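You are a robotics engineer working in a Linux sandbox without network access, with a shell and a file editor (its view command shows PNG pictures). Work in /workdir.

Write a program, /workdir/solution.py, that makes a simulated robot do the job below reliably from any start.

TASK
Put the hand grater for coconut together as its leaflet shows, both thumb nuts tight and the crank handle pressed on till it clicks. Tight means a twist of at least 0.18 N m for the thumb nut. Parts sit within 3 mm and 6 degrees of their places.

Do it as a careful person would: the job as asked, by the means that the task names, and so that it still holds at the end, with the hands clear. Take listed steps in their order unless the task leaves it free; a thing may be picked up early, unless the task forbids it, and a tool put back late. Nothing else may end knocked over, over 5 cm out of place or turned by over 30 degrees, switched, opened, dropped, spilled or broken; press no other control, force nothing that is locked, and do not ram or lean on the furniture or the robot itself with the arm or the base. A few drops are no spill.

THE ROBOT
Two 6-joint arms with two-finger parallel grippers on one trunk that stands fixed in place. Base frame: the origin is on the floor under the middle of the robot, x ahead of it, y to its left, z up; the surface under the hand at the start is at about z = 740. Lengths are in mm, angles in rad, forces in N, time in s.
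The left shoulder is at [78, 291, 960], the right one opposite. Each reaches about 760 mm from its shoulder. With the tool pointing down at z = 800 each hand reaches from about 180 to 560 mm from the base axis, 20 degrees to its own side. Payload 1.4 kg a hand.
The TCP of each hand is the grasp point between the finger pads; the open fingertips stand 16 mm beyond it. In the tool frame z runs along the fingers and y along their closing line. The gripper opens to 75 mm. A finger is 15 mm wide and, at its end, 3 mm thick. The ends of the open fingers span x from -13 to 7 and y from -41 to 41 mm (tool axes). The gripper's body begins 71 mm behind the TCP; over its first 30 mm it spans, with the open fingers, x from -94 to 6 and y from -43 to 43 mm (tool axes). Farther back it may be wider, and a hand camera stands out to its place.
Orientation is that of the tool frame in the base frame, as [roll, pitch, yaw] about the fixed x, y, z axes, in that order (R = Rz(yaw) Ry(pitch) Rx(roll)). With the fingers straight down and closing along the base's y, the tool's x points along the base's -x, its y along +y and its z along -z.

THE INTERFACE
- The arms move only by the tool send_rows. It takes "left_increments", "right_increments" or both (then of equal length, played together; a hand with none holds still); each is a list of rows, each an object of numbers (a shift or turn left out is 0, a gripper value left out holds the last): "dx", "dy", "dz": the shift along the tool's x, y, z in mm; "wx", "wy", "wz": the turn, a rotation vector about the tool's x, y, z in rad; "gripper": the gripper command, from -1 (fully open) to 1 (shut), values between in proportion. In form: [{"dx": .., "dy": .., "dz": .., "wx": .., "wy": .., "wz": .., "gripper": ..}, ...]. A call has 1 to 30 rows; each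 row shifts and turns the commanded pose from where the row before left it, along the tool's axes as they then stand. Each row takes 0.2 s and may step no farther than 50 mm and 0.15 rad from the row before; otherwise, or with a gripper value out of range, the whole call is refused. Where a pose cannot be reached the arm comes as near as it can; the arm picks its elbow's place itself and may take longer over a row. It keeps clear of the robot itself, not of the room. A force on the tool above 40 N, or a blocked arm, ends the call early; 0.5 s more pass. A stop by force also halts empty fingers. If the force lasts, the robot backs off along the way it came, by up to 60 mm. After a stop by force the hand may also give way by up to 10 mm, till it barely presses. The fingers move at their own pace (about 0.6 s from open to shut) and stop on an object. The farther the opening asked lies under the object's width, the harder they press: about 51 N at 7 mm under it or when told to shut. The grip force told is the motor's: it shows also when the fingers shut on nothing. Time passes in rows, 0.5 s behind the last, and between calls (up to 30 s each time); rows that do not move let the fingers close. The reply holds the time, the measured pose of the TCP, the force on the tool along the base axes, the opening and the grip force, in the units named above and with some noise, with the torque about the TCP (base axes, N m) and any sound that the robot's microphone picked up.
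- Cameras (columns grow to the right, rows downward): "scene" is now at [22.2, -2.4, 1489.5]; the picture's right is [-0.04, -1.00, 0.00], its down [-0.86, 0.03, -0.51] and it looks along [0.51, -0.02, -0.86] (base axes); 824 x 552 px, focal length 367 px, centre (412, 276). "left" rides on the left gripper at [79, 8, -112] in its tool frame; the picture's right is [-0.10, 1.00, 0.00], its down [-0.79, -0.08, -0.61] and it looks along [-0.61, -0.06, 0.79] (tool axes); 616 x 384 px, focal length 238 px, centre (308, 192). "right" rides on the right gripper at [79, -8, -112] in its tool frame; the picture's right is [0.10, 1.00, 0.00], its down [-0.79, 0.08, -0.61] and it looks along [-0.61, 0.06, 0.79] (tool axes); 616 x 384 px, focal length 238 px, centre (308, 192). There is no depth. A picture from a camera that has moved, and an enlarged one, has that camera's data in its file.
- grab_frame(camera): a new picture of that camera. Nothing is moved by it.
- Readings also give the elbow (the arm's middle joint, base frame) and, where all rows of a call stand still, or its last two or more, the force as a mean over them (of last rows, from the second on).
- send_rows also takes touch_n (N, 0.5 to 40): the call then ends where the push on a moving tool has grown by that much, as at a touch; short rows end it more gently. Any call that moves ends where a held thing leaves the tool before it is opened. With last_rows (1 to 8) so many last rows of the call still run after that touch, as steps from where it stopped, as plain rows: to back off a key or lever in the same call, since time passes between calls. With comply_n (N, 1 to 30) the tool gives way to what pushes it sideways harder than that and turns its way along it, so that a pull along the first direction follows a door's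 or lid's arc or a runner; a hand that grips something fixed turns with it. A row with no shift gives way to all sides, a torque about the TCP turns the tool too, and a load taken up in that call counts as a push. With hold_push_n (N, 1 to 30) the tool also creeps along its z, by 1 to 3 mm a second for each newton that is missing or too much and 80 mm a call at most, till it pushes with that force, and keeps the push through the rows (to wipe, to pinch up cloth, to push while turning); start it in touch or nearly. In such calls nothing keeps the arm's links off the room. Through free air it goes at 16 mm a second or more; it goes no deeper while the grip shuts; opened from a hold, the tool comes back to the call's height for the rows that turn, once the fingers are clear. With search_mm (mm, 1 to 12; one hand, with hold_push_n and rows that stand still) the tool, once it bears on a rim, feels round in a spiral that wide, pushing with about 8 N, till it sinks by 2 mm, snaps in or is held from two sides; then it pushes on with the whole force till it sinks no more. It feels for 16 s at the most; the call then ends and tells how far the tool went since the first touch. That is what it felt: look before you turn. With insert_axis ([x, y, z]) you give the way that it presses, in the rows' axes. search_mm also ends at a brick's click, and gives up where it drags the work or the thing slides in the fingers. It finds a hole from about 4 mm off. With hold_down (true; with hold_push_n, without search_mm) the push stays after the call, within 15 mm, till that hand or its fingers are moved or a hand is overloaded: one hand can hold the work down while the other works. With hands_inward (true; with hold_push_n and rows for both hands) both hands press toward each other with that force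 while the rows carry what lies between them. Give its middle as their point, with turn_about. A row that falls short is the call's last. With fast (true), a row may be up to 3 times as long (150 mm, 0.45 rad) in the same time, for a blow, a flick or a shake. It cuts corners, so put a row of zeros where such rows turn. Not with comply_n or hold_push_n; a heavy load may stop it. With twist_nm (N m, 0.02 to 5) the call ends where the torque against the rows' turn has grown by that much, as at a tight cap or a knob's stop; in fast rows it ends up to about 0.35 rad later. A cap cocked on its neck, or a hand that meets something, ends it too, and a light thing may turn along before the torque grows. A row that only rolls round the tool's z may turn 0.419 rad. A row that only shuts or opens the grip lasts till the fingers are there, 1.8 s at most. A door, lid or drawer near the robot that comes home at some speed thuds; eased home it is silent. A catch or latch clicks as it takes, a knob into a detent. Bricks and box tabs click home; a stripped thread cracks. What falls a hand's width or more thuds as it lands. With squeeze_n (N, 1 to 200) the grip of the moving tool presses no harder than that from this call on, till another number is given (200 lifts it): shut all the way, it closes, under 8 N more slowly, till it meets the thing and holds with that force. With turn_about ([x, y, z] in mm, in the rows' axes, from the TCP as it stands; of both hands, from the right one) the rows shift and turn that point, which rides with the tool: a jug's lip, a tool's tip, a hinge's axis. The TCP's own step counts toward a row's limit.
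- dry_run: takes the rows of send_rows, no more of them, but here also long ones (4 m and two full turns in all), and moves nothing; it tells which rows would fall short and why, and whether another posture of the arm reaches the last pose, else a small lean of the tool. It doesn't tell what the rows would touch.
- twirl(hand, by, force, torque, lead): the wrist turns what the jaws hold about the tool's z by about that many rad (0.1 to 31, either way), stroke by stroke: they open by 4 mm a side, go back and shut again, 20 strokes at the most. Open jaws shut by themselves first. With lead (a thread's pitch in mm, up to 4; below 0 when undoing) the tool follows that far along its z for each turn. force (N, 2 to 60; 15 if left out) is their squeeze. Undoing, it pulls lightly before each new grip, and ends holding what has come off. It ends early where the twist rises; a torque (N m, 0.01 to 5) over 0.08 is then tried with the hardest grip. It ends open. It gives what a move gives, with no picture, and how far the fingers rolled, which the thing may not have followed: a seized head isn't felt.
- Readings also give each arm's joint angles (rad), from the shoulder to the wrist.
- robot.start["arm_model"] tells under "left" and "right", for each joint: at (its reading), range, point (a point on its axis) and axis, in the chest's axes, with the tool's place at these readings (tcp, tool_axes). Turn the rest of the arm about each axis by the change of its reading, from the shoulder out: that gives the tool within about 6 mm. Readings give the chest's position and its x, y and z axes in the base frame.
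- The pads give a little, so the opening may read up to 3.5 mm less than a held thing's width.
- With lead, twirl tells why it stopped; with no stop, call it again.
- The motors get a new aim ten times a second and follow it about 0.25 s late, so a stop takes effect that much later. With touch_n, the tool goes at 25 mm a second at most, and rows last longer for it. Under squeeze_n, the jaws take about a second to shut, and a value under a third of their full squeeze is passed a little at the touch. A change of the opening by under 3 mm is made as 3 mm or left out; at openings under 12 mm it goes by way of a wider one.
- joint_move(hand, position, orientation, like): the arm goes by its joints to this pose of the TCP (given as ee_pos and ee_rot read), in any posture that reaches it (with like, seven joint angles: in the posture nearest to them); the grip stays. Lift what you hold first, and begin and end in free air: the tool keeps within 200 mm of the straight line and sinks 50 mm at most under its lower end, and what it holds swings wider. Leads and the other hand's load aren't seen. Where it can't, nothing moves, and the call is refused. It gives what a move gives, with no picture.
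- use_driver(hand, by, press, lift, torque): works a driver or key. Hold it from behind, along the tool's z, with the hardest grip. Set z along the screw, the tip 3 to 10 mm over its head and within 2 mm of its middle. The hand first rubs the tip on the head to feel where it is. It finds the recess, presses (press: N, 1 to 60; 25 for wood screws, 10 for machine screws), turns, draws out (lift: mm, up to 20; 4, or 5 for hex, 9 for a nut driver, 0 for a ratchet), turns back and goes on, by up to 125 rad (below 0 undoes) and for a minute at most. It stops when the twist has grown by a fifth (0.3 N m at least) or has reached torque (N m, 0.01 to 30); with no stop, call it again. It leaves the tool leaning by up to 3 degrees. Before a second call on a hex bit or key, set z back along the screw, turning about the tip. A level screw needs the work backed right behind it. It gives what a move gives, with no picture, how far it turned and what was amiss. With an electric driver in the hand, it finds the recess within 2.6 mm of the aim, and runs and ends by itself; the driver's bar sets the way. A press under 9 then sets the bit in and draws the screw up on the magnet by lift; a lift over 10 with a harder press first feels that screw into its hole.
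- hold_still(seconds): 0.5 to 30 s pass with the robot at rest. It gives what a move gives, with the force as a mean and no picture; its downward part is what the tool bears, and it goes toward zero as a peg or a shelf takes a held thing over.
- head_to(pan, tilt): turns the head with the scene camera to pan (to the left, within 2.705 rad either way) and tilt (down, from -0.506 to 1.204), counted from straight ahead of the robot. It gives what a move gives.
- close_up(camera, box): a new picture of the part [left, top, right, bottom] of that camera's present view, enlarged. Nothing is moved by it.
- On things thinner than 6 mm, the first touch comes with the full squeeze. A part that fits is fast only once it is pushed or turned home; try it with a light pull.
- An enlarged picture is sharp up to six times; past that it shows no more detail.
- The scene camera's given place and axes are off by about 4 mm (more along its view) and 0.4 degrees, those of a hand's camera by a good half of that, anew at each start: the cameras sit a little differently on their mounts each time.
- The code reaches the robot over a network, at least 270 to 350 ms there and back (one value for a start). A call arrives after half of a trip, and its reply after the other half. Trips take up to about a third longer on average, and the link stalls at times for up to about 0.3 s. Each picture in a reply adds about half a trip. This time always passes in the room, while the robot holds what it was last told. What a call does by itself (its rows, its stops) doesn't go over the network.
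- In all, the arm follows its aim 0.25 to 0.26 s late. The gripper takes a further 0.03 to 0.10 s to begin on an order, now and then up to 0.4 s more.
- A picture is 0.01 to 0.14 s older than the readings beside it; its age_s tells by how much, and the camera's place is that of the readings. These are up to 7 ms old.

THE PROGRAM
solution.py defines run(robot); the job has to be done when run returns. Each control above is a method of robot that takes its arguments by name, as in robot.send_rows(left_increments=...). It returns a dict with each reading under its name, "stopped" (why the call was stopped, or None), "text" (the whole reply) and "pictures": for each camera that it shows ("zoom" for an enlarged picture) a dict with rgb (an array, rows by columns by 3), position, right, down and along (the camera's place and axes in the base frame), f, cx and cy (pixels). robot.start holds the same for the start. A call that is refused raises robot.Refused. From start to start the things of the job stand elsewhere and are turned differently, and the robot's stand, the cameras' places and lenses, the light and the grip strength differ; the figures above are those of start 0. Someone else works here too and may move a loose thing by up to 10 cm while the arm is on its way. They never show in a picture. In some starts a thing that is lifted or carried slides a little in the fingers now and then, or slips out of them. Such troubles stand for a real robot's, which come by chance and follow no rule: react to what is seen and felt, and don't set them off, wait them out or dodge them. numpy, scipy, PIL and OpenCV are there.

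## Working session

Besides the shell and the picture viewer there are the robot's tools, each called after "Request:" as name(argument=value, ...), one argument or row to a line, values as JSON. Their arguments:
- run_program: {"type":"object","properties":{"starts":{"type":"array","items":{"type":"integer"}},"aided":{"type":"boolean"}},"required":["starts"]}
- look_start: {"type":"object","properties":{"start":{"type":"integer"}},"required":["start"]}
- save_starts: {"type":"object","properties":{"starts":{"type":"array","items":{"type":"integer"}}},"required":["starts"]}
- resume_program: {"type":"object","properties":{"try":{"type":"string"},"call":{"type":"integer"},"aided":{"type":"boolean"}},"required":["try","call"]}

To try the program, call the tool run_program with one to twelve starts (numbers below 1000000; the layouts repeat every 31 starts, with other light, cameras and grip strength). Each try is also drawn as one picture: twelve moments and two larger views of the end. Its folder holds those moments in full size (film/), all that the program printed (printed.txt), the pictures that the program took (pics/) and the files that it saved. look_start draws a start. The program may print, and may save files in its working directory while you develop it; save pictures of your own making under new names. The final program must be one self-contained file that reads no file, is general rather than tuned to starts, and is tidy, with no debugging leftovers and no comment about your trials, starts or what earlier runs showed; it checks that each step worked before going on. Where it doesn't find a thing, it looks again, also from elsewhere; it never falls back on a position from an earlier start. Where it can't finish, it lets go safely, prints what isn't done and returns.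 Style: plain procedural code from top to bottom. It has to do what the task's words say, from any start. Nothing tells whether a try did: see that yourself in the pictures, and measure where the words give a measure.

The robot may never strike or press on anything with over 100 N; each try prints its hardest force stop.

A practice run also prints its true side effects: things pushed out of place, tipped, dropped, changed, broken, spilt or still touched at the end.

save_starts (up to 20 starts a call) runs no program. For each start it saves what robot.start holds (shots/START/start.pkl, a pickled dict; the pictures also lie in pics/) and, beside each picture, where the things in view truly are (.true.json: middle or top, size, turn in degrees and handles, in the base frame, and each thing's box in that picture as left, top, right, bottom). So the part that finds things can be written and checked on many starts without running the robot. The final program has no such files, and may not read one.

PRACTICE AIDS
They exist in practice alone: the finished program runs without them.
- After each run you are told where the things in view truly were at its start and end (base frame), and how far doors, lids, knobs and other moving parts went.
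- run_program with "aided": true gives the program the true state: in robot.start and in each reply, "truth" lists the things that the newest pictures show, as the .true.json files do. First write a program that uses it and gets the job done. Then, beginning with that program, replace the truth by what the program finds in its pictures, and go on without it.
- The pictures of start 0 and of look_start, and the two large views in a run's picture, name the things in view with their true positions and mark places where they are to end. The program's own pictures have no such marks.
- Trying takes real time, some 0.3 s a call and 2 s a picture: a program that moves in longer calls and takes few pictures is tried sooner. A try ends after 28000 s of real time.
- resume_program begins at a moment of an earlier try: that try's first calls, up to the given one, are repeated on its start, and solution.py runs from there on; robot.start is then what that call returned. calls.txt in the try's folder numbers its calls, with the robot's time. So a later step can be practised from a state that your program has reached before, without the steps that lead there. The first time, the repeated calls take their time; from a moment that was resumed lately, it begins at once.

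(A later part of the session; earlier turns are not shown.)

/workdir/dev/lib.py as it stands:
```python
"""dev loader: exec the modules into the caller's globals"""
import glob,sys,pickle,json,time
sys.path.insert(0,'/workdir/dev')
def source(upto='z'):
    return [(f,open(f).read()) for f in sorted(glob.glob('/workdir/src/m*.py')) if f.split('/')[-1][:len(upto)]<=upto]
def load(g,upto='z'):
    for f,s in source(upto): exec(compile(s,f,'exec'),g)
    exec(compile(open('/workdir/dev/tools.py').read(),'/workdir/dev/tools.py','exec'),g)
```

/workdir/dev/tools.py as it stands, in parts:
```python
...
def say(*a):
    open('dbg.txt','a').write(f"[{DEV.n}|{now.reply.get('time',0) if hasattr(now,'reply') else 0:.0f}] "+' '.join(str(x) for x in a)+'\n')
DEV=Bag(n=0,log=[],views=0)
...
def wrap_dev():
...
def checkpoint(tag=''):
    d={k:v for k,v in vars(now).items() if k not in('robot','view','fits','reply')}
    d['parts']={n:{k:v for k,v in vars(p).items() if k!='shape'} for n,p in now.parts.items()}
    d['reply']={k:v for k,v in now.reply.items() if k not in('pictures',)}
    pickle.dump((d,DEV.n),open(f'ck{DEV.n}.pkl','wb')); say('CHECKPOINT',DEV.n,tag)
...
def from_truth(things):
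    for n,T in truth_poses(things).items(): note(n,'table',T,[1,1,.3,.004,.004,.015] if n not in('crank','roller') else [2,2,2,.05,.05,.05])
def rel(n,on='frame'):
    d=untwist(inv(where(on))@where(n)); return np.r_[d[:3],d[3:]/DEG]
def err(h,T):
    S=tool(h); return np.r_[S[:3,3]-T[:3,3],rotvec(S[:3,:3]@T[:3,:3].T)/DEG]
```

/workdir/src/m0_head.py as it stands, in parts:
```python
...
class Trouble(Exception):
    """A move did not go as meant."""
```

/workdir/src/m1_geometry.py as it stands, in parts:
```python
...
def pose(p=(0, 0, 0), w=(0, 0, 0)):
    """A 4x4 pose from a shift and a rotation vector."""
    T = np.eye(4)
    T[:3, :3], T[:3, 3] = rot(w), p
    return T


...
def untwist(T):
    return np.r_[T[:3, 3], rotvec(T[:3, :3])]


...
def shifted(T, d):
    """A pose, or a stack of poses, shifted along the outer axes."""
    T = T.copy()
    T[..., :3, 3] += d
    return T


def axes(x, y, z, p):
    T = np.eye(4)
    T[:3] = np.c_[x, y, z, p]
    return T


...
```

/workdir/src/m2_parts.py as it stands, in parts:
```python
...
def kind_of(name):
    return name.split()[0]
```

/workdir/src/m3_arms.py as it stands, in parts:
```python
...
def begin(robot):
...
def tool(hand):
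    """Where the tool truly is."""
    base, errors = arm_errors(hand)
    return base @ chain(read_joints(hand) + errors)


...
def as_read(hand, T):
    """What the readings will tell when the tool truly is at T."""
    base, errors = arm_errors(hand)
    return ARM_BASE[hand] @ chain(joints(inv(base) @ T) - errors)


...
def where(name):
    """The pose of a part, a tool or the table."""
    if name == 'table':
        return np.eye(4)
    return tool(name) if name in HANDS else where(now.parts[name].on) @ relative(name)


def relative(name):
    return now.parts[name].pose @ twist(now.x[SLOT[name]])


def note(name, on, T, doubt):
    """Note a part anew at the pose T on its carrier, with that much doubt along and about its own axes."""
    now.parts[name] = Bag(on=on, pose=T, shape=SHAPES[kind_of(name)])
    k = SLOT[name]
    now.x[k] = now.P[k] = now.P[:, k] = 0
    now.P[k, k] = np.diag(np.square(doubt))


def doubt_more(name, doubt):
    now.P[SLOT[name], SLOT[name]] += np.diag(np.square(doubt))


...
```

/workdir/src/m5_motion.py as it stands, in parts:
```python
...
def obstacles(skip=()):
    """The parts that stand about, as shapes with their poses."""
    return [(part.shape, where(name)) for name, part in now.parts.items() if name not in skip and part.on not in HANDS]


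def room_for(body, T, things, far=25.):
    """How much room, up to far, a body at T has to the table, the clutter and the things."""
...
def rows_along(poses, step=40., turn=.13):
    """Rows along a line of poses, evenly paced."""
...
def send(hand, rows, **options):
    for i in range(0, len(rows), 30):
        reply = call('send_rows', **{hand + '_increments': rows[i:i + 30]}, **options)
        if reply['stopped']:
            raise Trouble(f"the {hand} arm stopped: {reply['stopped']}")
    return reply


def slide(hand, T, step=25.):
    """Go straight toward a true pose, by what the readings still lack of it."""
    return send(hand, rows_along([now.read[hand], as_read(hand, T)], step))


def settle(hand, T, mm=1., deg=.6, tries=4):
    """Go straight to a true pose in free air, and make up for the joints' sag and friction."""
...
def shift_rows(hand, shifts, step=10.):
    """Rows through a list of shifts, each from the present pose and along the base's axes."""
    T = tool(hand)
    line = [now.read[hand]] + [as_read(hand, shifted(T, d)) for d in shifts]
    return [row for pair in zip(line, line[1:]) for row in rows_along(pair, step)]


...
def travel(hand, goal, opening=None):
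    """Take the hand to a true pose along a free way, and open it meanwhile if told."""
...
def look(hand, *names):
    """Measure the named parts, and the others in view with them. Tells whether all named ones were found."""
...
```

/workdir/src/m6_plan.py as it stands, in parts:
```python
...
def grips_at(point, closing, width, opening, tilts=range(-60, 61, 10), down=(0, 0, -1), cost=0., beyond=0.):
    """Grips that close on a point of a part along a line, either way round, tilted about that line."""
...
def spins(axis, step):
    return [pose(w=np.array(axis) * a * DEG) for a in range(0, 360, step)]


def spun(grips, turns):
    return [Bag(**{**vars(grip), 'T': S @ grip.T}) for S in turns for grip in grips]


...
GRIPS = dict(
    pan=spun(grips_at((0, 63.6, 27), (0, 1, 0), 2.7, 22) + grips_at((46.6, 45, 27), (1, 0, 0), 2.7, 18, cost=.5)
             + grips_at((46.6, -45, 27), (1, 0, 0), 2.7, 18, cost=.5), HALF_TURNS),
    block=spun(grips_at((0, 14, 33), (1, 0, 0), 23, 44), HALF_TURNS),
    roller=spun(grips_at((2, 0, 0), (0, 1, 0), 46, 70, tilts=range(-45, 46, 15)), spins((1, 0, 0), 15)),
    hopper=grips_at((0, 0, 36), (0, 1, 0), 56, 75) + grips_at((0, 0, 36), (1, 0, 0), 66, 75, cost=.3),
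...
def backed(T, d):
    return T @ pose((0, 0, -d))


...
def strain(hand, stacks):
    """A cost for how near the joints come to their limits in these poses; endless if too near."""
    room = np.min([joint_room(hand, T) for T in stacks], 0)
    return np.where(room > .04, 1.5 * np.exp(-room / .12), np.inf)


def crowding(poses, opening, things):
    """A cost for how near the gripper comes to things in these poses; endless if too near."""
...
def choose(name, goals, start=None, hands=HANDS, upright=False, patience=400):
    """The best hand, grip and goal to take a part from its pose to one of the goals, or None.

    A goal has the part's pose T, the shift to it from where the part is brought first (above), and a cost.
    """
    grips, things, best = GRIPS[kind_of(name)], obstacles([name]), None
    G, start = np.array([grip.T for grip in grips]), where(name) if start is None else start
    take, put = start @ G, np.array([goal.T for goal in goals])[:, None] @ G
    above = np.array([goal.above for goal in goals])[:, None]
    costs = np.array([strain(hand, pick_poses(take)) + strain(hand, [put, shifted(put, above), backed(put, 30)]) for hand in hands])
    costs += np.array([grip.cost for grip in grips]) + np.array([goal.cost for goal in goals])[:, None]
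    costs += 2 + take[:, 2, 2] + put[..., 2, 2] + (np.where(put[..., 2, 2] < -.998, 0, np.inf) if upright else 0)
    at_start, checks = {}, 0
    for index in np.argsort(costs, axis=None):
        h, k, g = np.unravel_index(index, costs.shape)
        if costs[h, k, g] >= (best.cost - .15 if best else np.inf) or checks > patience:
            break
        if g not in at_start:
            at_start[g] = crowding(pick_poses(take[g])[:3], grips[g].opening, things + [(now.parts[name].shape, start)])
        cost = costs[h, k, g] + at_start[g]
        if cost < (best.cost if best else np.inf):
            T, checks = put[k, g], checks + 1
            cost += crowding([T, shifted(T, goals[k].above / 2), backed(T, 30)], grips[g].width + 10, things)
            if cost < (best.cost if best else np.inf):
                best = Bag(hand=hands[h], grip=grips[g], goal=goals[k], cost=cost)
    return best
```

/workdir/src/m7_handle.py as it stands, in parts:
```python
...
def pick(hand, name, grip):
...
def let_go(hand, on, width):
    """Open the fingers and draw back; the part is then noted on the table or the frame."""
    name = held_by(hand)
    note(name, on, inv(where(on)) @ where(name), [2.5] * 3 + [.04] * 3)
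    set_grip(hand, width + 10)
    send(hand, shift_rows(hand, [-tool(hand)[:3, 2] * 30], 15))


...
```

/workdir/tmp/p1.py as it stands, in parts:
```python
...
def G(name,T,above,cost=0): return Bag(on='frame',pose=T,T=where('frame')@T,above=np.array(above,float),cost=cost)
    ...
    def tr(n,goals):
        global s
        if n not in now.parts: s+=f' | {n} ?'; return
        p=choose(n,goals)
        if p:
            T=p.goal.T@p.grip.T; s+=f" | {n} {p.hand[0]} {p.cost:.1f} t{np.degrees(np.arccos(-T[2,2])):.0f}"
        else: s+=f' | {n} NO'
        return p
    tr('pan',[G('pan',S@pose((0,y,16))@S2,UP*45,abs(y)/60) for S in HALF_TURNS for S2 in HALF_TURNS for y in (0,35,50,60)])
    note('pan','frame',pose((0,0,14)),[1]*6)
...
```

```bash
cd /workdir; python - <<'E'
s=open('src/m6_plan.py').read()
a=s.index("    pan=spun("); b=s.index("    block=spun")
s=s[:a]+"""    pan=spun(sum([grips_at((x, 63.6, 29), (0, 1, 0), 2.7, 16, tilts=range(-40, 41, 10), cost=abs(x) / 80) for x in (0, 22, -22)]
                 + [grips_at((46.6, y, 27), (1, 0, 0), 2.7, 16, cost=.5) for y in (0, 46, -46)], []), HALF_TURNS),
"""+s[b:]
s=s.replace("""    grips, things, best = GRIPS[kind_of(name)], obstacles([name]), None
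""","""    grips, things, best = GRIPS[kind_of(name)], obstacles([name]), None
    if not goals:
        return None
""")
s+='''def goal_on(on, T, above, cost=0.):
    """A place for a part on the frame or the table, and where it is brought first, in that carrier's axes."""
    S = where(on)
    return Bag(on=on, pose=T, T=S @ T, above=S[:3, :3] @ above, cost=cost)


def pan_goals():
    """The gripper is too wide for the walls, so the pan is set down short, if need be with its far end raised."""
    goals = [goal_on('frame', S @ pose((0, -70, 17), (pitch * DEG, 0, 0)) @ pose((0, 70 - short, 0)) @ turn,
                     S[:3, :3] @ (0, -45, 120), pitch / 25 + short / 100)
             for S in HALF_TURNS for turn in HALF_TURNS for short in (30, 36, 44, 53) for pitch in (0, 8, 15)]
    others = obstacles(['pan', 'frame'])
    return [goal for goal in goals if room_for(SHAPES['pan'], goal.T, others) > 3]


'''
open('src/m6_plan.py','w').write(s)
s=open('tmp/p1.py').read()
s=s.replace("tr('pan',[G('pan',S@pose((0,y,16))@S2,UP*45,abs(y)/60) for S in HALF_TURNS for S2 in HALF_TURNS for y in (0,35,50,60)])","p=tr('pan',pan_goals()); s+=str(untwist(p.goal.pose)[1].round())+'/'+str(np.degrees(np.arccos(p.goal.pose[2,2])).round()) if p else ''; s+=f\" rol {rel('roller')[:2]}\"")
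open('tmp/p1.py','w').write(s)
E
python tmp/p1.py
```

```text
0 [530. -22.]  | pan l 1.4 t1537.0/15.0 rol [ 61.71 133.93] | block 1 l 1.2 t30 | block 2 r 0.8 t20 | roller r 0.9 t21 | hopper l 1.8 t40 0.4s
1 [503.  27.]  | pan l 1.2 t8-44.0/8.0 rol [ -37.12 -149.12] | block 1 r 0.7 t20 | block 2 l 0.5 t20 | roller l 0.6 t21 | hopper l 1.0 t30 0.4s
2 [545.  36.]  | pan l 1.6 t21-44.0/8.0 rol [159.45 -21.18] | block 1 l 0.7 t10 | block 2 NO | roller l 1.0 t33 | hopper l 1.7 t30 0.3s
3 [ 599. -131.]  | pan r 1.4 t2144.0/8.0 rol [ 41.19 186.23] | block 1 r 1.7 t40 | block 2 NO | roller r 1.1 t33 | hopper r 2.7 t50 0.3s
4 [ 551. -235.]  | pan r 1.6 t15-31.0/15.0 rol [ -22.96 -137.05] | block 1 r 0.7 t20 | block 2 r 0.6 t20 | roller r 0.6 t21 | hopper NO 0.7s
5 [534.  -2.]  | pan l 1.2 t13-44.0/8.0 rol [ -66.67 -150.75] | block 1 r 0.8 t30 | block 2 l 1.1 t30 | roller r 1.1 t33 | hopper l 1.6 t40 0.4s
6 [547.  63.]  | pan l 1.5 t18-31.0/15.0 rol [   1.65 -141.23] | block 1 l 2.5 t30 | block 2 l 0.6 t20 | roller l 0.7 t21 | hopper l 1.2 t30 0.5s
7 [627.  98.]  | pan r 1.6 t15-45.0/15.0 rol [ -81.08 -148.45] | block 1 NO | block 2 l 1.9 t40 | roller l 1.6 t41 | hopper l 1.7 t40 0.3s
8 [573.  10.]  | pan NO rol [ -25. -129.] | block 1 r 1.2 t40 | block 2 l 1.1 t30 | roller l 2.0 t41 | hopper l 2.0 t40 0.9s
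9 [494. -94.]  | pan l 1.2 t8-53.0/8.0 rol [-129.72 -178.9 ] | block 1 r 0.3 t10 | block 2 r 0.9 t20 | roller r 0.6 t15 | hopper l 2.1 t40 0.3s
10 [480. 383.]  | pan l 1.5 t8-44.0/8.0 rol [ -47.35 -151.73] | block 1 NO | block 2 l 0.4 t10 | roller l 0.6 t15 | hopper l 0.3 t10 0.6s
11 [555.  57.]  | pan l 1.2 t13-44.0/8.0 rol [ -14.55 -154.91] | block 1 r 1.2 t40 | block 2 l 1.0 t20 | roller l 0.9 t21 | hopper l 1.6 t30 0.4s
12 [573. 410.]  | pan l 1.4 t15-37.0/15.0 rol [ -52. -144.] | block 1 l 0.6 t20 | block 2 l 1.6 t30 | roller l 0.7 t21 | hopper l 1.8 t40 0.5s
13 [546. -24.]  | pan r 1.7 t21-30.0/8.0 rol [  13.37 -133.74] | block 1 r 0.9 t30 | block 2 l 0.9 t30 | roller r 1.1 t33 | hopper l 2.0 t40 0.5s
14 [482. 214.]  | pan l 1.5 t15-37.0/15.0 rol [ -27.7  -148.56] | block 1 l 0.8 t10 | block 2 l 0.8 t10 | roller l 0.6 t15 | hopper l 0.4 t0 1.1s
15 [556.  45.]  | pan l 1.2 t8-44.0/8.0 rol [ -52.17 -148.22] | block 1 r 1.3 t40 | block 2 l 0.9 t30 | roller l 1.0 t33 | hopper l 1.7 t40 0.4s
16 [501. 196.]  | pan l 1.2 t8-44.0/8.0 rol [ -65.2  -141.02] | block 1 l 1.0 t10 | block 2 l 0.8 t10 | roller l 0.6 t15 | hopper l 0.6 t10 0.7s
17 [458. -70.]  | pan r 1.3 t8-44.0/8.0 rol [ -30.5 -161. ] | block 1 r 0.5 t20 | block 2 l 0.6 t20 | roller r 0.5 t15 | hopper l 1.3 t20 0.6s
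18 [523. 260.]  | pan l 1.3 t8-44.0/8.0 rol [ -15.96 -149.05] | block 1 l 0.7 t10 | block 2 l 0.6 t10 | roller l 0.6 t21 | hopper l 1.4 t20 0.8s
19 [550. -76.]  | pan r 1.4 t2144.0/8.0 rol [ -9.15 165.55] | block 1 l 1.3 t40 | block 2 r 0.6 t20 | roller r 0.8 t21 | hopper l 2.3 t50 0.3s
```

```bash
cd /workdir; cat > src/m8_steps.py <<'E'
# ---------------------------------------------------------------- the leaflet's steps

def must_see(hand, *names):
    if not look(hand, *names):
        raise Trouble(f"the {hand} camera does not find the {' and '.join(names)}")


def bring(plan, name, stops, mm, deg):
    """Carry a part over its goal and down to the last of the stops (shares of the way), till it is lined up."""
    hand, goal = plan.hand, plan.goal
    travel(hand, aim(hand, goal, goal.above))
    for share in stops:
        must_see(hand, name, 'frame')
        slide(hand, aim(hand, goal, goal.above * share), 15)
    for _ in range(4):
        must_see(hand, name, 'frame')
        T = shifted(where(goal.on) @ goal.pose, goal.above * stops[-1])
        off, turned = gap(where(name), T)
        say('lined up', untwist(inv(T) @ where(name)) * [1, 1, 1, 57.3, 57.3, 57.3])
        if off < mm and turned < deg * DEG:
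            break
        settle(hand, aim(hand, goal, goal.above * stops[-1]), mm * .7, deg * .7, 3)


def push_plan():
    """A hand and a line of poses in which shut fingers push the pan's near wall home, leaning back as they go."""
    side = HALF_TURNS[int(relative('pan')[1, 3] > 0)]
    x, y = (side @ relative('pan'))[:2, 3]
    things, best = obstacles(['pan']), None
    for tip in grips_at((0, 0, 0), (0, 1, 0), 0, 0, tilts=(-30, -15, 0, 15, 30), beyond=15):
        for first, last in ((10, 30), (20, 30), (15, 40), (25, 40), (35, 45), (45, 50)):
            line = [where('frame') @ side @ pose((x * (1 - s), (y - 76) * (1 - s) - 67 * s, 40), ((first + (last - first) * s) * DEG, 0, 0))
                    @ tip.T for s in np.linspace(0, 1, 5)]
            poses = line + [backed(line[0], 35), backed(line[-1], 30)]
            for hand in HANDS:
                cost = strain(hand, poses) + tip.cost + last / 100
                if cost < (best.cost if best else np.inf):
                    cost += crowding(poses, 0, things)
                    if cost < (best.cost if best else np.inf):
                        best = Bag(hand=hand, line=[inv(where('frame')) @ T for T in line], cost=cost)
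    return best


def push_pan():
    plan = push_plan()
    hand = plan.hand
    use(hand)
    travel(hand, backed(where('frame') @ plan.line[0], 35), 0)
    must_see(hand, 'frame')
    settle(hand, where('frame') @ plan.line[0], 2., 1.5, 2)
    send(hand, rows_along([now.read[hand]] + [as_read(hand, where('frame') @ T) for T in plan.line[1:]], 8., .08))
    say('pushed', err(hand, where('frame') @ plan.line[-1]))
    note('pan', 'frame', pose((0, 0, 14)), [2, 4, 1, .02, .01, .03])
    look(hand, 'frame', 'pan')
    say('pushed', err(hand, where('frame') @ plan.line[-1]), rel('pan'))
    settle(hand, where('frame') @ plan.line[-1], 1., 1.5, 2)
    doubt_more('pan', [1, 3, 1, .02, .01, .02])
    send(hand, shift_rows(hand, [-tool(hand)[:3, 2] * 30], 15))
    look(hand, 'frame', 'pan')
    say('pan', rel('pan'))


def block_goals(sides):
    return [goal_on('frame', HALF_TURNS[k] @ pose((60, 0, 81.6)) @ turn, UP * 68) for k in sides for turn in HALF_TURNS]


def roller_goals():
    return [goal_on('frame', S @ pose((0, 0, 99.6)) @ turn, UP * 62) for S in HALF_TURNS for turn in spins((1, 0, 0), 15)]


E
cat > dev/exp.py <<'E'
import sys,traceback; sys.path.insert(0,'/workdir/dev')
import lib; lib.load(globals()); wrap_dev()
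def guarded(f,robot):
    try: f(robot)
    except Exception: say(traceback.format_exc()); print(traceback.format_exc()[-600:])
    finally: pickle.dump(DEV.log,open('log.pkl','wb'))
def show(p): say('PLAN',p.hand,f'cost {p.cost:.2f}','grip',untwist(p.grip.T),'goal',untwist(p.goal.pose))
E
cat > solution.py <<'E'
exec(open('/workdir/dev/exp.py').read())
def main(robot):
    begin(robot); from_truth(robot.start['truth'] if isinstance(robot.start['truth'],list) else robot.start['truth']['things'])
    for h in HANDS: look(h)
    p=choose('pan',pan_goals()); show(p); h=p.hand
    pick(h,'pan',p.grip); say('in hand',untwist(relative('pan')@p.grip.T)); checkpoint('pan held')
    bring(p,'pan',[.9,.45,.04],1.5,1.5)
    slide(h,aim(h,p.goal)); look(h,'pan','frame'); say('pan',rel('pan'))
    let_go(h,'frame',6); doubt_more('pan',[2,2,6,.15,.02,.02]); look(h,'pan','frame'); say('pan',rel('pan')); checkpoint('pan set')
    push_pan(); checkpoint('pan in')
    sides=[0,1]
    for n in ('block 1','block 2'):
        p=choose(n,block_goals(sides)); show(p); h=p.hand; sides.remove(int(p.goal.pose[0,3]<0))
        pick(h,n,p.grip); say('in hand',untwist(relative(n)@p.grip.T))
        bring(p,n,[.85,.73],.6,.8); checkpoint(n+' over')
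        for k in range(6):
            send(h,shift_rows(h,[-UP*(9 if k else 8)],5)); doubt_more(n,[.5]*3+[.01]*3); look(h,n,'frame'); say(n,rel(n))
        let_go(h,'frame',23); look(h,n,'frame'); say(n,rel(n)); checkpoint(n+' in')
def run(robot): guarded(main,robot)
E
```

```text
(no output)
```

Request:
run_program(
  starts=[0],
  aided=true,
)

```text
start 0: the program ran to its end; ended at 182 s after 144 calls; force stops 0; side effects: none; picture: runs/008_start0/film.png
truly, at the start (base frame, mm): grater frame middle [530.0, -22.0, 812.0], turned 92.0 degrees; catch pan middle [368.0, 225.0, 758.0], turned -90.0 degrees; bearing block middle [275.0, 215.0, 762.0], turned -5.0 degrees; bearing block middle [325.0, 140.0, 762.0], turned 84.0 degrees; pinned roller middle [394.0, 20.0, 763.0], turned -180.0 degrees; feed hopper middle [523.0, 172.0, 765.0], turned -88.0 degrees; wooden pusher middle [318.0, -29.0, 781.0], turned 83.0 degrees; crank handle middle [378.0, -194.0, 753.0], turned 6.0 degrees; thumb nut middle [497.0, -184.0, 754.0], turned -178.0 degrees; thumb nut middle [604.0, -231.0, 754.0], turned -161.0 degrees; flour box middle [363.0, -460.0, 760.0], turned 0.0 degrees; coconut milk brick middle [343.0, -370.0, 758.0], turned 2.0 degrees; brown carton left bottom flap middle [343.0, -615.0, 749.0], turned to 0.0 degrees (shut 90.0, open 0.0); pandan paste box middle [438.0, -365.0, 757.0], turned -87.0 degrees; brown carton front bottom flap middle [339.0, -650.0, 742.0], turned to 0.0 degrees (shut 90.0, open 0.0); brown carton left wall middle [433.0, -615.0, 749.0], turned to 2.0 degrees (shut 90.0, open 0.0)
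truly, at the end (base frame, mm): grater frame middle [530.0, -22.0, 812.0], turned 92.0 degrees; catch pan middle [528.0, -18.0, 776.0], turned 92.0 degrees; bearing block middle [495.0, 1.0, 784.0], turned 32.0 degrees; bearing block middle [528.0, 38.0, 844.0], turned 92.0 degrees; pinned roller middle [394.0, 20.0, 763.0], turned -180.0 degrees; feed hopper middle [523.0, 172.0, 765.0], turned -88.0 degrees; wooden pusher middle [318.0, -29.0, 781.0], turned 83.0 degrees; crank handle middle [378.0, -194.0, 753.0], turned 6.0 degrees; thumb nut middle [497.0, -184.0, 754.0], turned -178.0 degrees; thumb nut middle [604.0, -231.0, 754.0], turned -161.0 degrees; grater leaflet middle [755.0, -37.0, 873.0], turned -87.0 degrees; flour box middle [363.0, -460.0, 760.0], turned 0.0 degrees; coconut milk brick middle [343.0, -370.0, 758.0], turned 2.0 degrees; brown carton left bottom flap middle [343.0, -615.0, 749.0], turned to 0.0 degrees (shut 90.0, open 0.0); brown carton front bottom flap middle [339.0, -650.0, 742.0], turned to 0.0 degrees (shut 90.0, open 0.0); pandan paste box middle [438.0, -365.0, 757.0], turned -87.0 degrees
truly, parts that move: brown carton left bottom flap turns from 90 (shut) to 0 (open) degrees: 0 at the start, 0 to 0 on the way, 0 at the end; brown carton front bottom flap turns from 90 (shut) to 0 (open) degrees: 0 at the start, 0 to 0 on the way, 0 at the end; brown carton left wall turns from 90 (shut) to 0 (open) degrees: 2 at the start, 2 to 2 on the way, 2 at the end
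```

```bash
cd /workdir; cut -c1-230 runs/008_start0/dbg.txt | sed -e "s/'left_increments'/L/; s/'right_increments'/R/; s/send_rows //" | head -150; head -5 runs/008_start0/calls.txt
```

```text
[1|0] look left () ok=True f=238 1.9s corr 10.2mm 3.32deg fra 155/0.75/1.6 hop 162/0.73/1.3 pan 189/0.75/1.6 rol 87/0.69/1.0 pus 129/0.71/1.1 cra 67/0.79/1.4 blo1 65/0.72/0.6 blo2 76/0.75/0.8 nut1 23/0.72/1.0 nut2 16/0.75/1.2
[2|0] look right () ok=True f=238 2.1s corr 9.2mm 3.03deg fra 334/0.75/1.3 hop 44/0.82/1.4 rol 83/0.61/1.3 pus 88/0.71/1.6 cra 56/0.72/0.6 nut1 20/0.68/1.6
[2|0] PLAN left cost 1.37 grip [ 2.   63.6  29.    3.14  0.    0.  ] goal [ 0.   37.16 25.8  -0.26  0.   -0.  ]
[3|4] {R: 8} pos [ 195.9 -470.5 1012. ] F [ 0.5 -2.3  1.3] M [0.   0.01 0.03] w 74.9 g 0.1  right joints allow a turn about the tool's z of: [2.269, -2.094]
[4|8] {L: 14} pos [433.9 215.6 823. ] F [-0.2  0.   0.1] M [ 0.04 -0.02 -0.02] w 16.3 g 0.1  left joints allow a turn about the tool's z of: [3.84, -0.349]
[5|8] look left ('pan',) ok=True f=480 1.8s corr 4.7mm 0.44deg hop 144/0.83/1.2 pan 711/0.67/3.4 blo1 344/0.69/1.8
[6|10] {L: 2} pos [432.3 219.1 793.9] F [-0.4  0.2 -0.3] M [-0.03  0.02  0.05] w 16.3 g 0.0  left joints allow a turn about the tool's z of: [3.84, -0.349]
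[7|10] look left ('pan',) ok=True f=456 1.1s corr 1.1mm 0.07deg hop 74/0.81/0.6 pan 689/0.62/1.5 blo1 253/0.71/1.1
[8|12] {L: 1} pos [431.5 220.7 768.8] F [0.  0.2 0.8] M [0.01 0.01 0.03] w 16.3 g 0.1  left joints allow a turn about the tool's z of: [3.84, -0.349]
[9|13] {L: 1} pos [429.8 222.2 767.8] F [-1.8  0.2 -0.2] M [0.   0.   0.03] w 16.3 g 0.0  left joints allow a turn about the tool's z of: [3.84, -0.349]
[10|14] {L: 1} pos [430.1 220.6 768.6] F [ 2.4  0.3 -0.4] M [-0.02  0.01  0.  ] w 16.3 g 0.1  left joints allow a turn about the tool's z of: [3.84, -0.349]
[11|15] {L: 1} pos [431.3 220.9 770.3] F [ 2.2 -0.5 -1.2] M [-0.01  0.01  0.01] w 16.3 g 0.0  left joints allow a turn about the tool's z of: [3.84, -0.349]
[12|16] {L: 1} pos [432.  221.7 770.2] F [ 1.4 -0.1 -0.8] M [ 0.   -0.03 -0.01] w 2.2 g 50.8  left joints allow a turn about the tool's z of: [3.84, -0.349]
[13|17] hold_still {'seconds': 0.5} 
[14|19] {L: 3} pos [429.8 220.8 802.2] F [-0.8  0.2 -1.7] M [ 0.   -0.06 -0.01] w 2.2 g 50.9  left joints allow a turn about the tool's z of: [3.84, -0.349]
[15|19] look left ('pan',) ok=True f=414 2.2s corr 1.6mm 0.38deg hop 80/0.82/0.8 pan 609/0.61/0.7 blo1 66/0.67/1.2
[15|19] in hand [ 0.33 -0.53 -0.01 -0.01 -0.    0.  ]
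[15|19] CHECKPOINT 15 pan held
[16|26] {L: 30} pos [370.  -38.4 934.7] F [-2.1  3.4 -2.5] M [-0.02  0.04 -0.03] w 2.2 g 51.0  left joints allow a turn about the tool's z of: [1.396, -2.793]
[17|28] {L: 2} pos [368.9 -37.5 903.7] F [ 2.3 -1.9 -0.1] M [0.   0.07 0.01] w 2.2 g 50.8  left joints allow a turn about the tool's z of: [1.396, -2.793]
[18|28] look left ('pan', 'frame') ok=True f=342 1.6s corr 6.8mm 0.77deg fra 412/0.78/2.4 pan 606/0.64/1.5 rol 93/0.74/2.0 pus 161/0.69/2.4
[19|30] {L: 2} pos [378.  -41.2 893.3] F [-0.7 -0.4 -0.1] M [0.   0.08 0.05] w 2.2 g 51.4  left joints allow a turn about the tool's z of: [1.396, -2.793]
[20|30] look left ('pan', 'frame') ok=True f=342 1.4s corr 3.7mm 0.25deg fra 358/0.77/2.5 pan 605/0.64/0.8 rol 120/0.80/1.0 pus 158/0.72/0.9 cra 14/0.76/1.4
[21|32] {L: 5} pos [403.  -35.7 839.4] F [-0.1 -0.8  0.4] M [0.   0.06 0.  ] w 2.2 g 50.9  left joints allow a turn about the tool's z of: [1.396, -2.793]
[22|32] look left ('pan', 'frame') ok=True f=310 1.9s corr 1.9mm 0.21deg fra 413/0.73/0.8 pan 534/0.64/1.7 rol 138/0.79/1.1 pus 188/0.67/1.2
[23|34] {L: 4} pos [414.7 -32.7 787.1] F [-2.5  1.   2.8] M [-0.11 -0.06 -0.06] w 2.2 g 50.9  left joints allow a turn about the tool's z of: [1.396, -2.793]
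[24|34] look left ('pan', 'frame') ok=True f=305 1.5s corr 2.2mm 0.19deg fra 356/0.74/1.4 pan 361/0.58/1.9 rol 140/0.77/1.4 pus 124/0.75/1.6
[24|34] lined up [ 2.86  4.03  0.96  0.25 -0.76  0.05]
[25|36] {L: 1} pos [419.  -35.5 787.9] F [-0.2 -0.1 -0.2] M [0.05 0.08 0.01] w 2.2 g 50.7  left joints allow a turn about the tool's z of: [1.396, -2.793]
[26|37] {L: 1} pos [420.2 -37.4 787.8] F [-0.9  0.2  1.5] M [ 0.    0.03 -0.01] w 2.2 g 51.0  left joints allow a turn about the tool's z of: [1.396, -2.793]
[27|38] {L: 1} pos [420.1 -37.4 787.6] F [-2.7  3.   1.2] M [ 0.    0.   -0.02] w 2.2 g 50.9  left joints allow a turn about the tool's z of: [1.396, -2.793]
[28|38] look left ('pan', 'frame') ok=True f=305 1.5s corr 1.4mm 0.11deg fra 346/0.73/0.9 pan 377/0.60/1.0 rol 145/0.82/0.8 pus 116/0.77/1.8
[28|38] lined up [-2.22 -1.62  0.67 -0.23  0.15  0.21]
[29|40] {L: 1} pos [420.4 -37.5 787.9] F [-0.3  0.1  2.8] M [-0.09 -0.07 -0.03] w 2.2 g 51.1  left joints allow a turn about the tool's z of: [1.396, -2.793]
[30|41] {L: 1} pos [420.  -37.6 787.9] F [-0.4 -1.5  3.6] M [ 0.1  -0.09  0.03] w 2.2 g 51.2  left joints allow a turn about the tool's z of: [1.396, -2.793]
[31|42] {L: 1} pos [418.3 -35.5 787.8] F [ 1.  -1.8  1.7] M [-0.08 -0.05  0.01] w 2.2 g 50.9  left joints allow a turn about the tool's z of: [1.396, -2.793]
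[32|42] look left ('pan', 'frame') ok=True f=305 1.8s corr 1.5mm 0.10deg fra 358/0.73/0.5 pan 363/0.60/1.3 rol 144/0.80/0.7 pus 121/0.74/1.2
[32|42] lined up [-0.47  0.06  0.65 -0.29  0.33  0.09]
[33|44] {L: 1} pos [418.3 -35.2 786.6] F [-1.2  0.5  3.2] M [-0.1  -0.1  -0.02] w 2.2 g 50.8  left joints allow a turn about the tool's z of: [1.396, -2.793]
[34|44] look left ('pan', 'frame') ok=True f=305 1.5s corr 1.9mm 0.16deg fra 356/0.73/1.2 pan 364/0.59/1.5 rol 146/0.81/0.4 pus 120/0.74/1.3
[34|44] pan [ -0.49  39.04  31.01 -15.18   0.28  -0.01]
[35|46] {L: 1} pos [417.8 -34.4 782. ] F [-1.2  1.   0.8] M [-0.04 -0.04  0.  ] w 16.3 g 0.0  left joints allow a turn about the tool's z of: [1.396, -2.793]
[36|47] {L: 3} pos [410.5 -29.6 801.6] F [-0.9  2.5  0.3] M [ 0.02 -0.06 -0.01] w 16.3 g 0.0  left joints allow a turn about the tool's z of: [1.396, -2.793]
[37|47] look left ('pan', 'frame') ok=True f=305 1.6s corr 0.9mm 0.27deg fra 426/0.74/2.5 pan 297/0.53/2.4 rol 132/0.78/1.2 pus 167/0.76/0.9
[37|47] pan [ 4.29 36.   26.38 -6.45 -2.84  1.01]
[37|47] CHECKPOINT 37 pan set
[38|55] {L: 26} pos [ 194.3  486.6 1025.2] F [0.7 1.5 0.1] M [ 0.01  0.04 -0.04] w 16.3 g 0.0  left joints allow a turn about the tool's z of: [2.094, -2.269]
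[39|61] {R: 27} pos [411.6 -23.9 823.3] F [ 0.2  0.3 -0.2] M [ 0.    0.02 -0.06] w 0.0 g 35.2  right joints allow a turn about the tool's z of: [3.142, -1.047]
[40|61] look right ('frame',) ok=True f=306 1.9s corr 12.5mm 0.36deg fra 428/0.69/1.6 hop 27/0.74/0.7 pan 339/0.35/1.2! rol 175/0.73/2.1 pus 201/0.62/1.9 blo2 51/0.76/1.5
[41|63] {R: 2} pos [416.1 -27.2 795.1] F [-1.3 -0.2  0. ] M [-0.02  0.   -0.03] w 0.0 g 35.3  right joints allow a turn about the tool's z of: [3.142, -1.047]
[42|64] {R: 1} pos [415.2 -25.2 792.9] F [-0.6 -0.7  0.5] M [-0.01 -0.02 -0.02] w 0.0 g 35.3  right joints allow a turn about the tool's z of: [3.142, -1.047]
[43|66] {R: 6} pos [457.9 -23.7 790.6] F [0.2 0.5 0. ] M [0.04 0.05 0.05] w 0.0 g 34.8  right joints allow a turn about the tool's z of: [3.142, -0.873]
[43|66] pushed [ 0.56  1.02 -2.94  0.11  0.58  0.09]
[44|66] look right ('frame', 'pan') ok=True f=306 2.3s corr 2.1mm 0.38deg fra 441/0.64/2.5 pan 88/0.68/4.1 rol 192/0.71/4.9
[44|66] pushed [ 1.12  2.94 -3.59 -0.03  0.89  0.27] [ 5.95 -2.66 16.46 -1.42 -0.74  0.85]
[45|68] {R: 1} pos [456.5 -27.5 790.9] F [ 0.6  0.8 -0.5] M [0.   0.04 0.  ] w 0.0 g 35.1  right joints allow a turn about the tool's z of: [3.142, -0.873]
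[46|69] {R: 1} pos [455.6 -24.4 796. ] F [ 0.6 -0.2  0. ] M [0.   0.01 0.04] w 0.0 g 36.1  right joints allow a turn about the tool's z of: [3.142, -0.873]
[47|70] {R: 2} pos [443.2 -32.1 821.5] F [0.2 0.7 0.1] M [ 0.01  0.02 -0.04] w 0.0 g 35.5  right joints allow a turn about the tool's z of: [3.142, -0.873]
[48|70] look right ('frame', 'pan') ok=True f=306 1.4s corr 2.0mm 0.32deg fra 590/0.67/2.6 pan 114/0.76/1.3 rol 198/0.70/1.8 pus 62/0.73/1.1
[48|70] pan [ 7.45 -3.44 16.49 -1.39 -1.37  0.76]
[48|70] CHECKPOINT 48 pan in
[48|70] PLAN right cost 0.79 grip [ -0.   -15.73  32.    -1.93   1.93   0.52] goal [-60.     0.    81.6    0.     0.     3.14]
[49|76] {R: 18} pos [269.3 178.1 818.6] F [-1.1 -2.  -0.3] M [ 0.01  0.   -0.01] w 43.5 g 0.0  right joints allow a turn about the tool's z of: [2.443, -1.047]
[50|76] look right ('block 1',) ok=True f=721 1.6s corr 2.4mm 0.17deg blo1 444/0.76/2.5 blo2 117/0.69/1.8
[51|78] {R: 2} pos [267.6 193.9 797.8] F [-2.3 -3.7  0. ] M [0.02 0.   0.  ] w 43.5 g 0.1  right joints allow a turn about the tool's z of: [2.443, -0.873]
[52|78] look right ('block 1',) ok=True f=720 1.6s corr 2.8mm 0.20deg blo1 375/0.76/1.2 blo2 72/0.78/0.8
[53|80] {R: 1} pos [269.3 205.7 778. ] F [-2.6 -3.   0.5] M [ 0.01 -0.03  0.02] w 43.5 g 0.0  right joints allow a turn about the tool's z of: [2.443, -0.873]
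[54|81] {R: 1} pos [266.6 208.4 779.1] F [-0.8 -0.5  0. ] M [ 0.01 -0.01  0.  ] w 43.5 g 0.0  right joints allow a turn about the tool's z of: [2.443, -0.698]
[55|82] {R: 1} pos [266.6 208.6 777.4] F [-1.5 -2.6 -0.4] M [ 0.03 -0.04  0.01] w 43.5 g 0.1  right joints allow a turn about the tool's z of: [2.443, -0.698]
[56|83] {R: 1} pos [268.3 208.  777.9] F [ 0.1 -0.7  0.1] M [-0.01 -0.02  0.  ] w 43.5 g 0.1  right joints allow a turn about the tool's z of: [2.443, -0.873]
[57|84] {R: 1} pos [267.7 207.2 777.9] F [-0.2 -0.3  0.2] M [-0.03 -0.02 -0.01] w 22.7 g 50.9  right joints allow a turn about the tool's z of: [2.443, -1.745]
[58|85] hold_still {'seconds': 0.5} 
[59|86] {R: 3} pos [264.8 199.6 797.8] F [-1.2 -0.8 -1.8] M [0.03 0.02 0.  ] w 22.7 g 51.4  right joints allow a turn about the tool's z of: [2.443, -1.745]
[60|86] look right ('block 1',) ok=True f=724 1.3s corr 2.1mm 0.26deg blo1 272/0.77/1.3 blo2 17/0.78/0.8
[60|86] in hand [ 0.96  1.3  -0.95  0.01  0.01  0.02]
[61|92] {R: 20} pos [514.3 -75.9 923.7] F [-2.2 -1.3 -1.1] M [0.   0.02 0.01] w 22.7 g 50.9  right joints allow a turn about the tool's z of: [1.745, -2.443]
[62|92] look right ('block 1', 'frame') ok=True f=383 2.0s corr 5.2mm 0.60deg fra 584/0.75/2.7 hop 163/0.76/2.2 pan 172/0.66/2.9 blo1 217/0.67/2.1
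[63|94] {R: 1} pos [519.2 -80.9 914.3] F [-1.6 -1.6 -1.9] M [ 0.04 -0.01  0.01] w 22.7 g 50.9  right joints allow a turn about the tool's z of: [1.745, -2.443]
[64|94] look right ('block 1', 'frame') ok=True f=384 1.5s corr 1.1mm 0.09deg fra 555/0.72/0.7 hop 119/0.75/1.6 pan 162/0.68/0.8 blo1 232/0.71/1.5
[65|96] {R: 1} pos [522.  -81.  905.8] F [-0.4  0.3 -1.7] M [ 0.    0.06 -0.03] w 22.7 g 50.8  right joints allow a turn about the tool's z of: [1.745, -2.443]
[66|96] look right ('block 1', 'frame') ok=True f=384 1.6s corr 1.0mm 0.14deg fra 555/0.71/0.7 hop 84/0.74/0.7 pan 156/0.68/0.8 blo1 222/0.70/1.3
[66|96] lined up [ 0.46  2.38  1.44 -0.06  0.   -0.34]
[67|97] {R: 1} pos [521.1 -80.5 901.7] F [2.1 1.  1.7] M [-0.03  0.05  0.02] w 22.7 g 51.6  right joints allow a turn about the tool's z of: [1.745, -2.443]
[68|98] {R: 1} pos [519.4 -80.8 901.8] F [-0.8 -0.3 -1.4] M [-0.02 -0.02  0.  ] w 22.7 g 50.9  right joints allow a turn about the tool's z of: [1.745, -2.443]
[69|99] {R: 1} pos [517.7 -80.6 903.2] F [-2.  -1.3 -2.2] M [ 0.   -0.03 -0.01] w 22.7 g 51.0  right joints allow a turn about the tool's z of: [1.745, -2.443]
[70|99] look right ('block 1', 'frame') ok=True f=384 1.4s corr 1.5mm 0.25deg fra 554/0.74/1.2 hop 107/0.72/0.9 pan 167/0.61/1.2 blo1 231/0.70/1.1
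[70|99] lined up [ 1.69 -1.84 -1.9  -0.62 -0.3   0.12]
[71|101] {R: 1} pos [518.  -80.2 904.9] F [ 0.9  0.  -0.9] M [0.02 0.   0.  ] w 22.7 g 51.5  right joints allow a turn about the tool's z of: [1.745, -2.443]
[72|102] {R: 1} pos [520.6 -79.4 907.3] F [ 2.   0.8 -0.3] M [-0.01  0.03  0.01] w 22.7 g 50.8  right joints allow a turn about the tool's z of: [1.745, -2.443]
[73|103] {R: 1} pos [519.7 -79.4 906.6] F [-0.3  0.2 -1.6] M [ 0.01  0.03 -0.02] w 22.7 g 51.2  right joints allow a turn about the tool's z of: [1.745, -2.443]
[74|103] look right ('block 1', 'frame') ok=True f=385 1.7s corr 1.1mm 0.11deg fra 556/0.74/1.7 hop 92/0.74/0.8 pan 156/0.65/1.0 blo1 235/0.71/0.7
[74|103] lined up [ 0.31  1.02  1.79  0.43  0.05 -0.03]
[75|105] {R: 1} pos [518.7 -79.9 906. ] F [ 0.5  0.4 -1.2] M [ 0.    0.   -0.01] w 22.7 g 50.8  right joints allow a turn about the tool's z of: [1.745, -2.443]
[76|106] {R: 1} pos [518.7 -78.3 906.9] F [-1.7 -0.4 -2.1] M [-0.04 -0.03 -0.02] w 22.7 g 51.5  right joints allow a turn about the tool's z of: [1.745, -2.443]
[77|107] {R: 1} pos [519.4 -79.8 907.2] F [ 0.1  0.3 -1.2] M [-0.03  0.   -0.03] w 22.7 g 51.0  right joints allow a turn about the tool's z of: [1.745, -2.443]
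[78|107] look right ('block 1', 'frame') ok=True f=384 1.4s corr 1.6mm 0.11deg fra 556/0.74/1.7 hop 102/0.74/1.1 pan 184/0.64/0.6 blo1 234/0.71/0.7
[78|107] lined up [-0.49 -0.22  2.26  0.08  0.26  0.12]
[79|108] {R: 1} pos [519.4 -79.6 906. ] F [ 0.4 -0.6 -1.4] M [-0.01  0.   -0.02] w 22.7 g 50.7  right joints allow a turn about the tool's z of: [1.745, -2.443]
[80|110] {R: 1} pos [519.3 -79.2 904.5] F [-0.4 -0.2 -0.9] M [0.02 0.06 0.01] w 22.7 g 51.4  right joints allow a turn about the tool's z of: [1.745, -2.443]
[81|110] {R: 1} pos [520.4 -78.8 905.4] F [ 1.   0.  -0.8] M [-0.01  0.    0.01] w 22.7 g 50.6  right joints allow a turn about the tool's z of: [1.745, -2.443]
[81|110] CHECKPOINT 81 block 1 over
[82|112] {R: 2} pos [523.2 -76.9 902.4] F [ 0.2 -0.6 -0.3] M [0.   0.03 0.  ] w 22.7 g 50.9  right joints allow a turn about the tool's z of: [1.745, -2.443]
[83|112] look right ('block 1', 'frame') ok=True f=385 1.5s corr 1.2mm 0.11deg fra 550/0.72/0.9 hop 69/0.74/0.4 pan 159/0.56/0.4 blo1 233/0.77/4.1
[83|112] block 1 [ -57.94   -5.29  128.53    1.04    0.69 -179.96]
[84|114] {R: 2} pos [529.  -75.5 900.9] F [-0.4 -0.2  2. ] M [-0.04 -0.1  -0.02] w 22.7 g 50.8  right joints allow a turn about the tool's z of: [1.745, -2.443]
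[85|114] look right ('block 1', 'frame') ok=True f=378 1.4s corr 1.6mm 0.21deg fra 533/0.72/0.9 hop 19/0.74/0.6 pan 156/0.53/1.4 blo1 245/0.78/1.9
[85|114] block 1 [-56.37 -12.39 127.69  -1.72   0.32 179.93]
[86|116] {R: 2} pos [530.5 -75.  900.4] F [-0.4  0.4  4.1] M [-0.04 -0.04 -0.02] w 22.7 g 51.2  right joints allow a turn about the tool's z of: [1.745, -2.443]
[87|116] look right ('block 1', 'frame') ok=True f=375 1.9s corr 1.6mm 0.19deg fra 501/0.69/0.8 pan 149/0.57/1.5 blo1 249/0.79/0.8
[87|116] block 1 [-55.88 -15.08 127.71  -1.88   1.13 179.98]
[88|118] {R: 2} pos [534.6 -73.5 899.8] F [ 0.  -0.2  8. ] M [-0.05  0.04  0.  ] w 22.7 g 51.2  right joints allow a turn about the tool's z of: [1.745, -2.443]
[89|118] look right ('block 1', 'frame') ok=True f=366 1.7s corr 1.2mm 0.14deg fra 446/0.73/1.1 pan 145/0.56/1.8 blo1 236/0.79/0.7
[89|118] block 1 [-54.56 -19.7  127.34  -2.13   2.63 179.8 ]
[90|120] {R: 2} pos [537.1 -71.4 899.5] F [-0.9 -0.9  9.6] M [-0.16  0.02 -0.04] w 22.7 g 51.3  right joints allow a turn about the tool's z of: [1.745, -2.443]
[91|120] look right ('block 1', 'frame') ok=True f=355 1.7s corr 1.5mm 0.22deg fra 416/0.74/0.4 pan 137/0.58/1.7 blo1 232/0.80/0.4
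[91|120] block 1 [-53.23 -23.81 127.56  -2.89   4.53 179.66]
[92|122] {R: 2} pos [539.4 -71.6 899. ] F [-1.5 -0.2 10.5] M [-0.11  0.04 -0.04] w 22.7 g 51.3  right joints allow a turn about the tool's z of: [1.745, -2.443]
[93|122] look right ('block 1', 'frame') ok=True f=351 1.5s corr 1.2mm 0.23deg fra 415/0.72/0.6 pan 138/0.59/2.1 blo1 226/0.80/0.4
[93|122] block 1 [-52.52 -26.49 127.87  -3.28   6.02 179.5 ]
[94|123] {R: 1} pos [526.9 -75.4 866.8] F [0.6 0.  1.1] M [-0.01 -0.02  0.03] w 32.6 g 0.1  right joints allow a turn about the tool's z of: [1.745, -2.443]
[95|125] {R: 2} pos [508.3 -80.3 880. ] F [ 1.7  1.6 -0.3] M [-0.02  0.    0.02] w 32.6 g 0.0  right joints allow a turn about the tool's z of: [1.745, -2.443]
[96|125] look right ('block 1', 'frame') ok=True f=335 1.5s corr 1.3mm 0.24deg fra 624/0.73/2.0 hop 100/0.78/1.3 pan 320/0.55/5.1 blo1 218/0.46/2.8
[96|125] block 1 [ -58.61  -25.59  126.15    2.84   -9.27 -178.7 ]
[96|125] CHECKPOINT 96 block 1 in
[96|125] PLAN left cost 1.05 grip [ 0.   15.88 32.32  2.03  2.03 -0.36] goal [60.   0.  81.6  0.   0.   0. ]
[97|131] {R: 22} pos [ 189.9 -466.1 1016. ] F [-0.7  1.2 -0.8] M [0.   0.02 0.  ] w 32.6 g 0.0  right joints allow a turn about the tool's z of: [2.269, -2.094]
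[98|134] {L: 13} pos [294.  133.8 824.3] F [0.3 0.5 1.3] M [0.   0.02 0.01] w 44.2 g 0.0  left joints allow a turn about the tool's z of: [2.793, -1.571]
[99|134] look left ('block 2',) ok=True f=720 1.3s corr 1.6mm 0.35deg hop 138/0.83/0.9 rol 75/0.80/2.0 blo2 417/0.80/1.7
[100|136] {L: 2} pos [297.7 132.  798.8] F [-1.   0.8  0.6] M [ 0.03  0.02 -0.03] w 44.2 g 0.1  left joints allow a turn about the tool's z of: [2.793, -1.571]
[101|136] look left ('block 2',) ok=True f=721 1.2s corr 0.5mm 0.10deg hop 100/0.83/0.9 rol 60/0.82/2.3 blo2 461/0.80/1.1
[102|138] {L: 1} pos [298.6 134.  788.3] F [-0.6  0.2  1.1] M [ 0.01 -0.03 -0.02] w 44.2 g 0.1  left hand out of reach, approached as far as the arm can: row 1 (row 1: the arm would meet the robot's body;
[103|139] {L: 1} pos [298.7 134.  786.1] F [-0.8  0.1  0.9] M [ 0.02  0.01 -0.01] w 44.2 g 0.0  left hand out of reach, approached as far as the arm can: row 1 (row 1: the arm would meet the robot's body;
[104|140] {L: 1} pos [304.3 132.7 777.6] F [-1.  -0.3  0.2] M [ 0.03 -0.02 -0.02] w 44.2 g 0.1  left joints allow a turn about the tool's z of: [2.618, -1.571]
[105|141] {L: 1} pos [305.8 132.5 778.2] F [-0.8 -0.3  0. ] M [-0.05  0.01 -0.01] w 22.7 g 51.2  left joints allow a turn about the tool's z of: [2.618, -1.571]
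[106|142] hold_still {'seconds': 0.5} 
[107|144] {L: 3} pos [302.3 136.5 807.8] F [-0.1 -0.3 -2. ] M [-0.03 -0.01  0.01] w 22.7 g 51.1  left joints allow a turn about the tool's z of: [2.618, -1.571]
[108|144] look left ('block 2',) ok=True f=713 1.4s corr 1.0mm 0.34deg fra 24/0.78/1.6 hop 115/0.83/2.0 rol 68/0.49/2.8 blo2 376/0.80/0.6
[108|144] in hand [-0.43  0.03  0.58  0.    0.01 -0.  ]
[109|148] {L: 15} pos [508.5  27.2 927.8] F [ 1.3 -0.7 -0.5] M [0.03 0.03 0.  ] w 22.7 g 51.5  left joints allow a turn about the tool's z of: [2.618, -1.396]
[110|148] look left ('block 2', 'frame') ok=True f=370 1.9s corr 1.8mm 0.54deg fra 516/0.76/1.9 hop 116/0.80/1.8 pan 315/0.43/4.7! blo1 323/0.31/2.3! blo2 293/0.79/0.8 nut1 78/0.73/1.9 nut2 56/0.73/0.6
[111|150] {L: 1} pos [509.6  29.4 923. ] F [-2.4  1.1 -1.9] M [-0.01  0.07  0.01] w 22.7 g 51.2  left joints allow a turn about the tool's z of: [2.618, -1.396]
[112|150] look left ('block 2', 'frame') ok=True f=370 1.4s corr 0.9mm 0.12deg fra 537/0.75/0.8 hop 105/0.83/1.3 pan 318/0.42/4.7! blo1 329/0.35/2.4! blo2 294/0.79/0.6 nut1 74/0.73/1.5 nut2 49/0.76/0.7
[113|152] {L: 1} pos [510.4  29.3 912.1] F [ 4.3 -2.6 -0.7] M [-0.01  0.08  0.02] w 22.7 g 51.1  left joints allow a turn about the tool's z of: [2.618, -1.396]
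[114|152] look left ('block 2', 'frame') ok=True f=371 1.6s corr 2.0mm 0.22deg fra 532/0.74/0.8 hop 109/0.83/1.2 pan 335/0.48/5.2 blo1 339/0.31/1.9! blo2 279/0.81/0.7 nut1 71/0.72/1.6 nut2 35/0.79/0.4
[114|152] lined up [ 1.42 -0.92 -0.9  -0.2  -0.21  0.08]
[115|154] {L: 1} pos [510.   29.7 911.6] F [ 0.4 -0.5 -1. ] M [-0.01  0.04 -0.01] w 22.7 g 50.9  left joints allow a turn about the tool's z of: [2.618, -1.396]
[116|155] {L: 1} pos [508.5  28.8 912.9] F [-4.6  1.9 -2.7] M [-0.04 -0.02 -0.01] w 22.7 g 51.6  left joints allow a turn about the tool's z of: [2.618, -1.396]
[117|156] {L: 1} pos [510.   30.6 913.5] F [-0.8  0.  -1.4] M [0.01 0.04 0.02] w 22.7 g 51.1  left joints allow a turn about the tool's z of: [2.618, -1.396]
[118|156] look left ('block 2', 'frame') ok=True f=371 1.5s corr 0.7mm 0.13deg fra 542/0.74/1.0 hop 108/0.83/1.2 pan 330/0.48/5.1 blo1 346/0.30/1.6! blo2 247/0.78/0.4 nut1 72/0.71/1.5 nut2 38/0.77/0.4
[118|156] lined up [ 1.17 -0.22  1.82 -0.12  0.03  0.19]
1 0.2 s grab_frame
2 1.1 s grab_frame
3 4.2 s send_rows
4 7.8 s send_rows
5 8.2 s close_up
```

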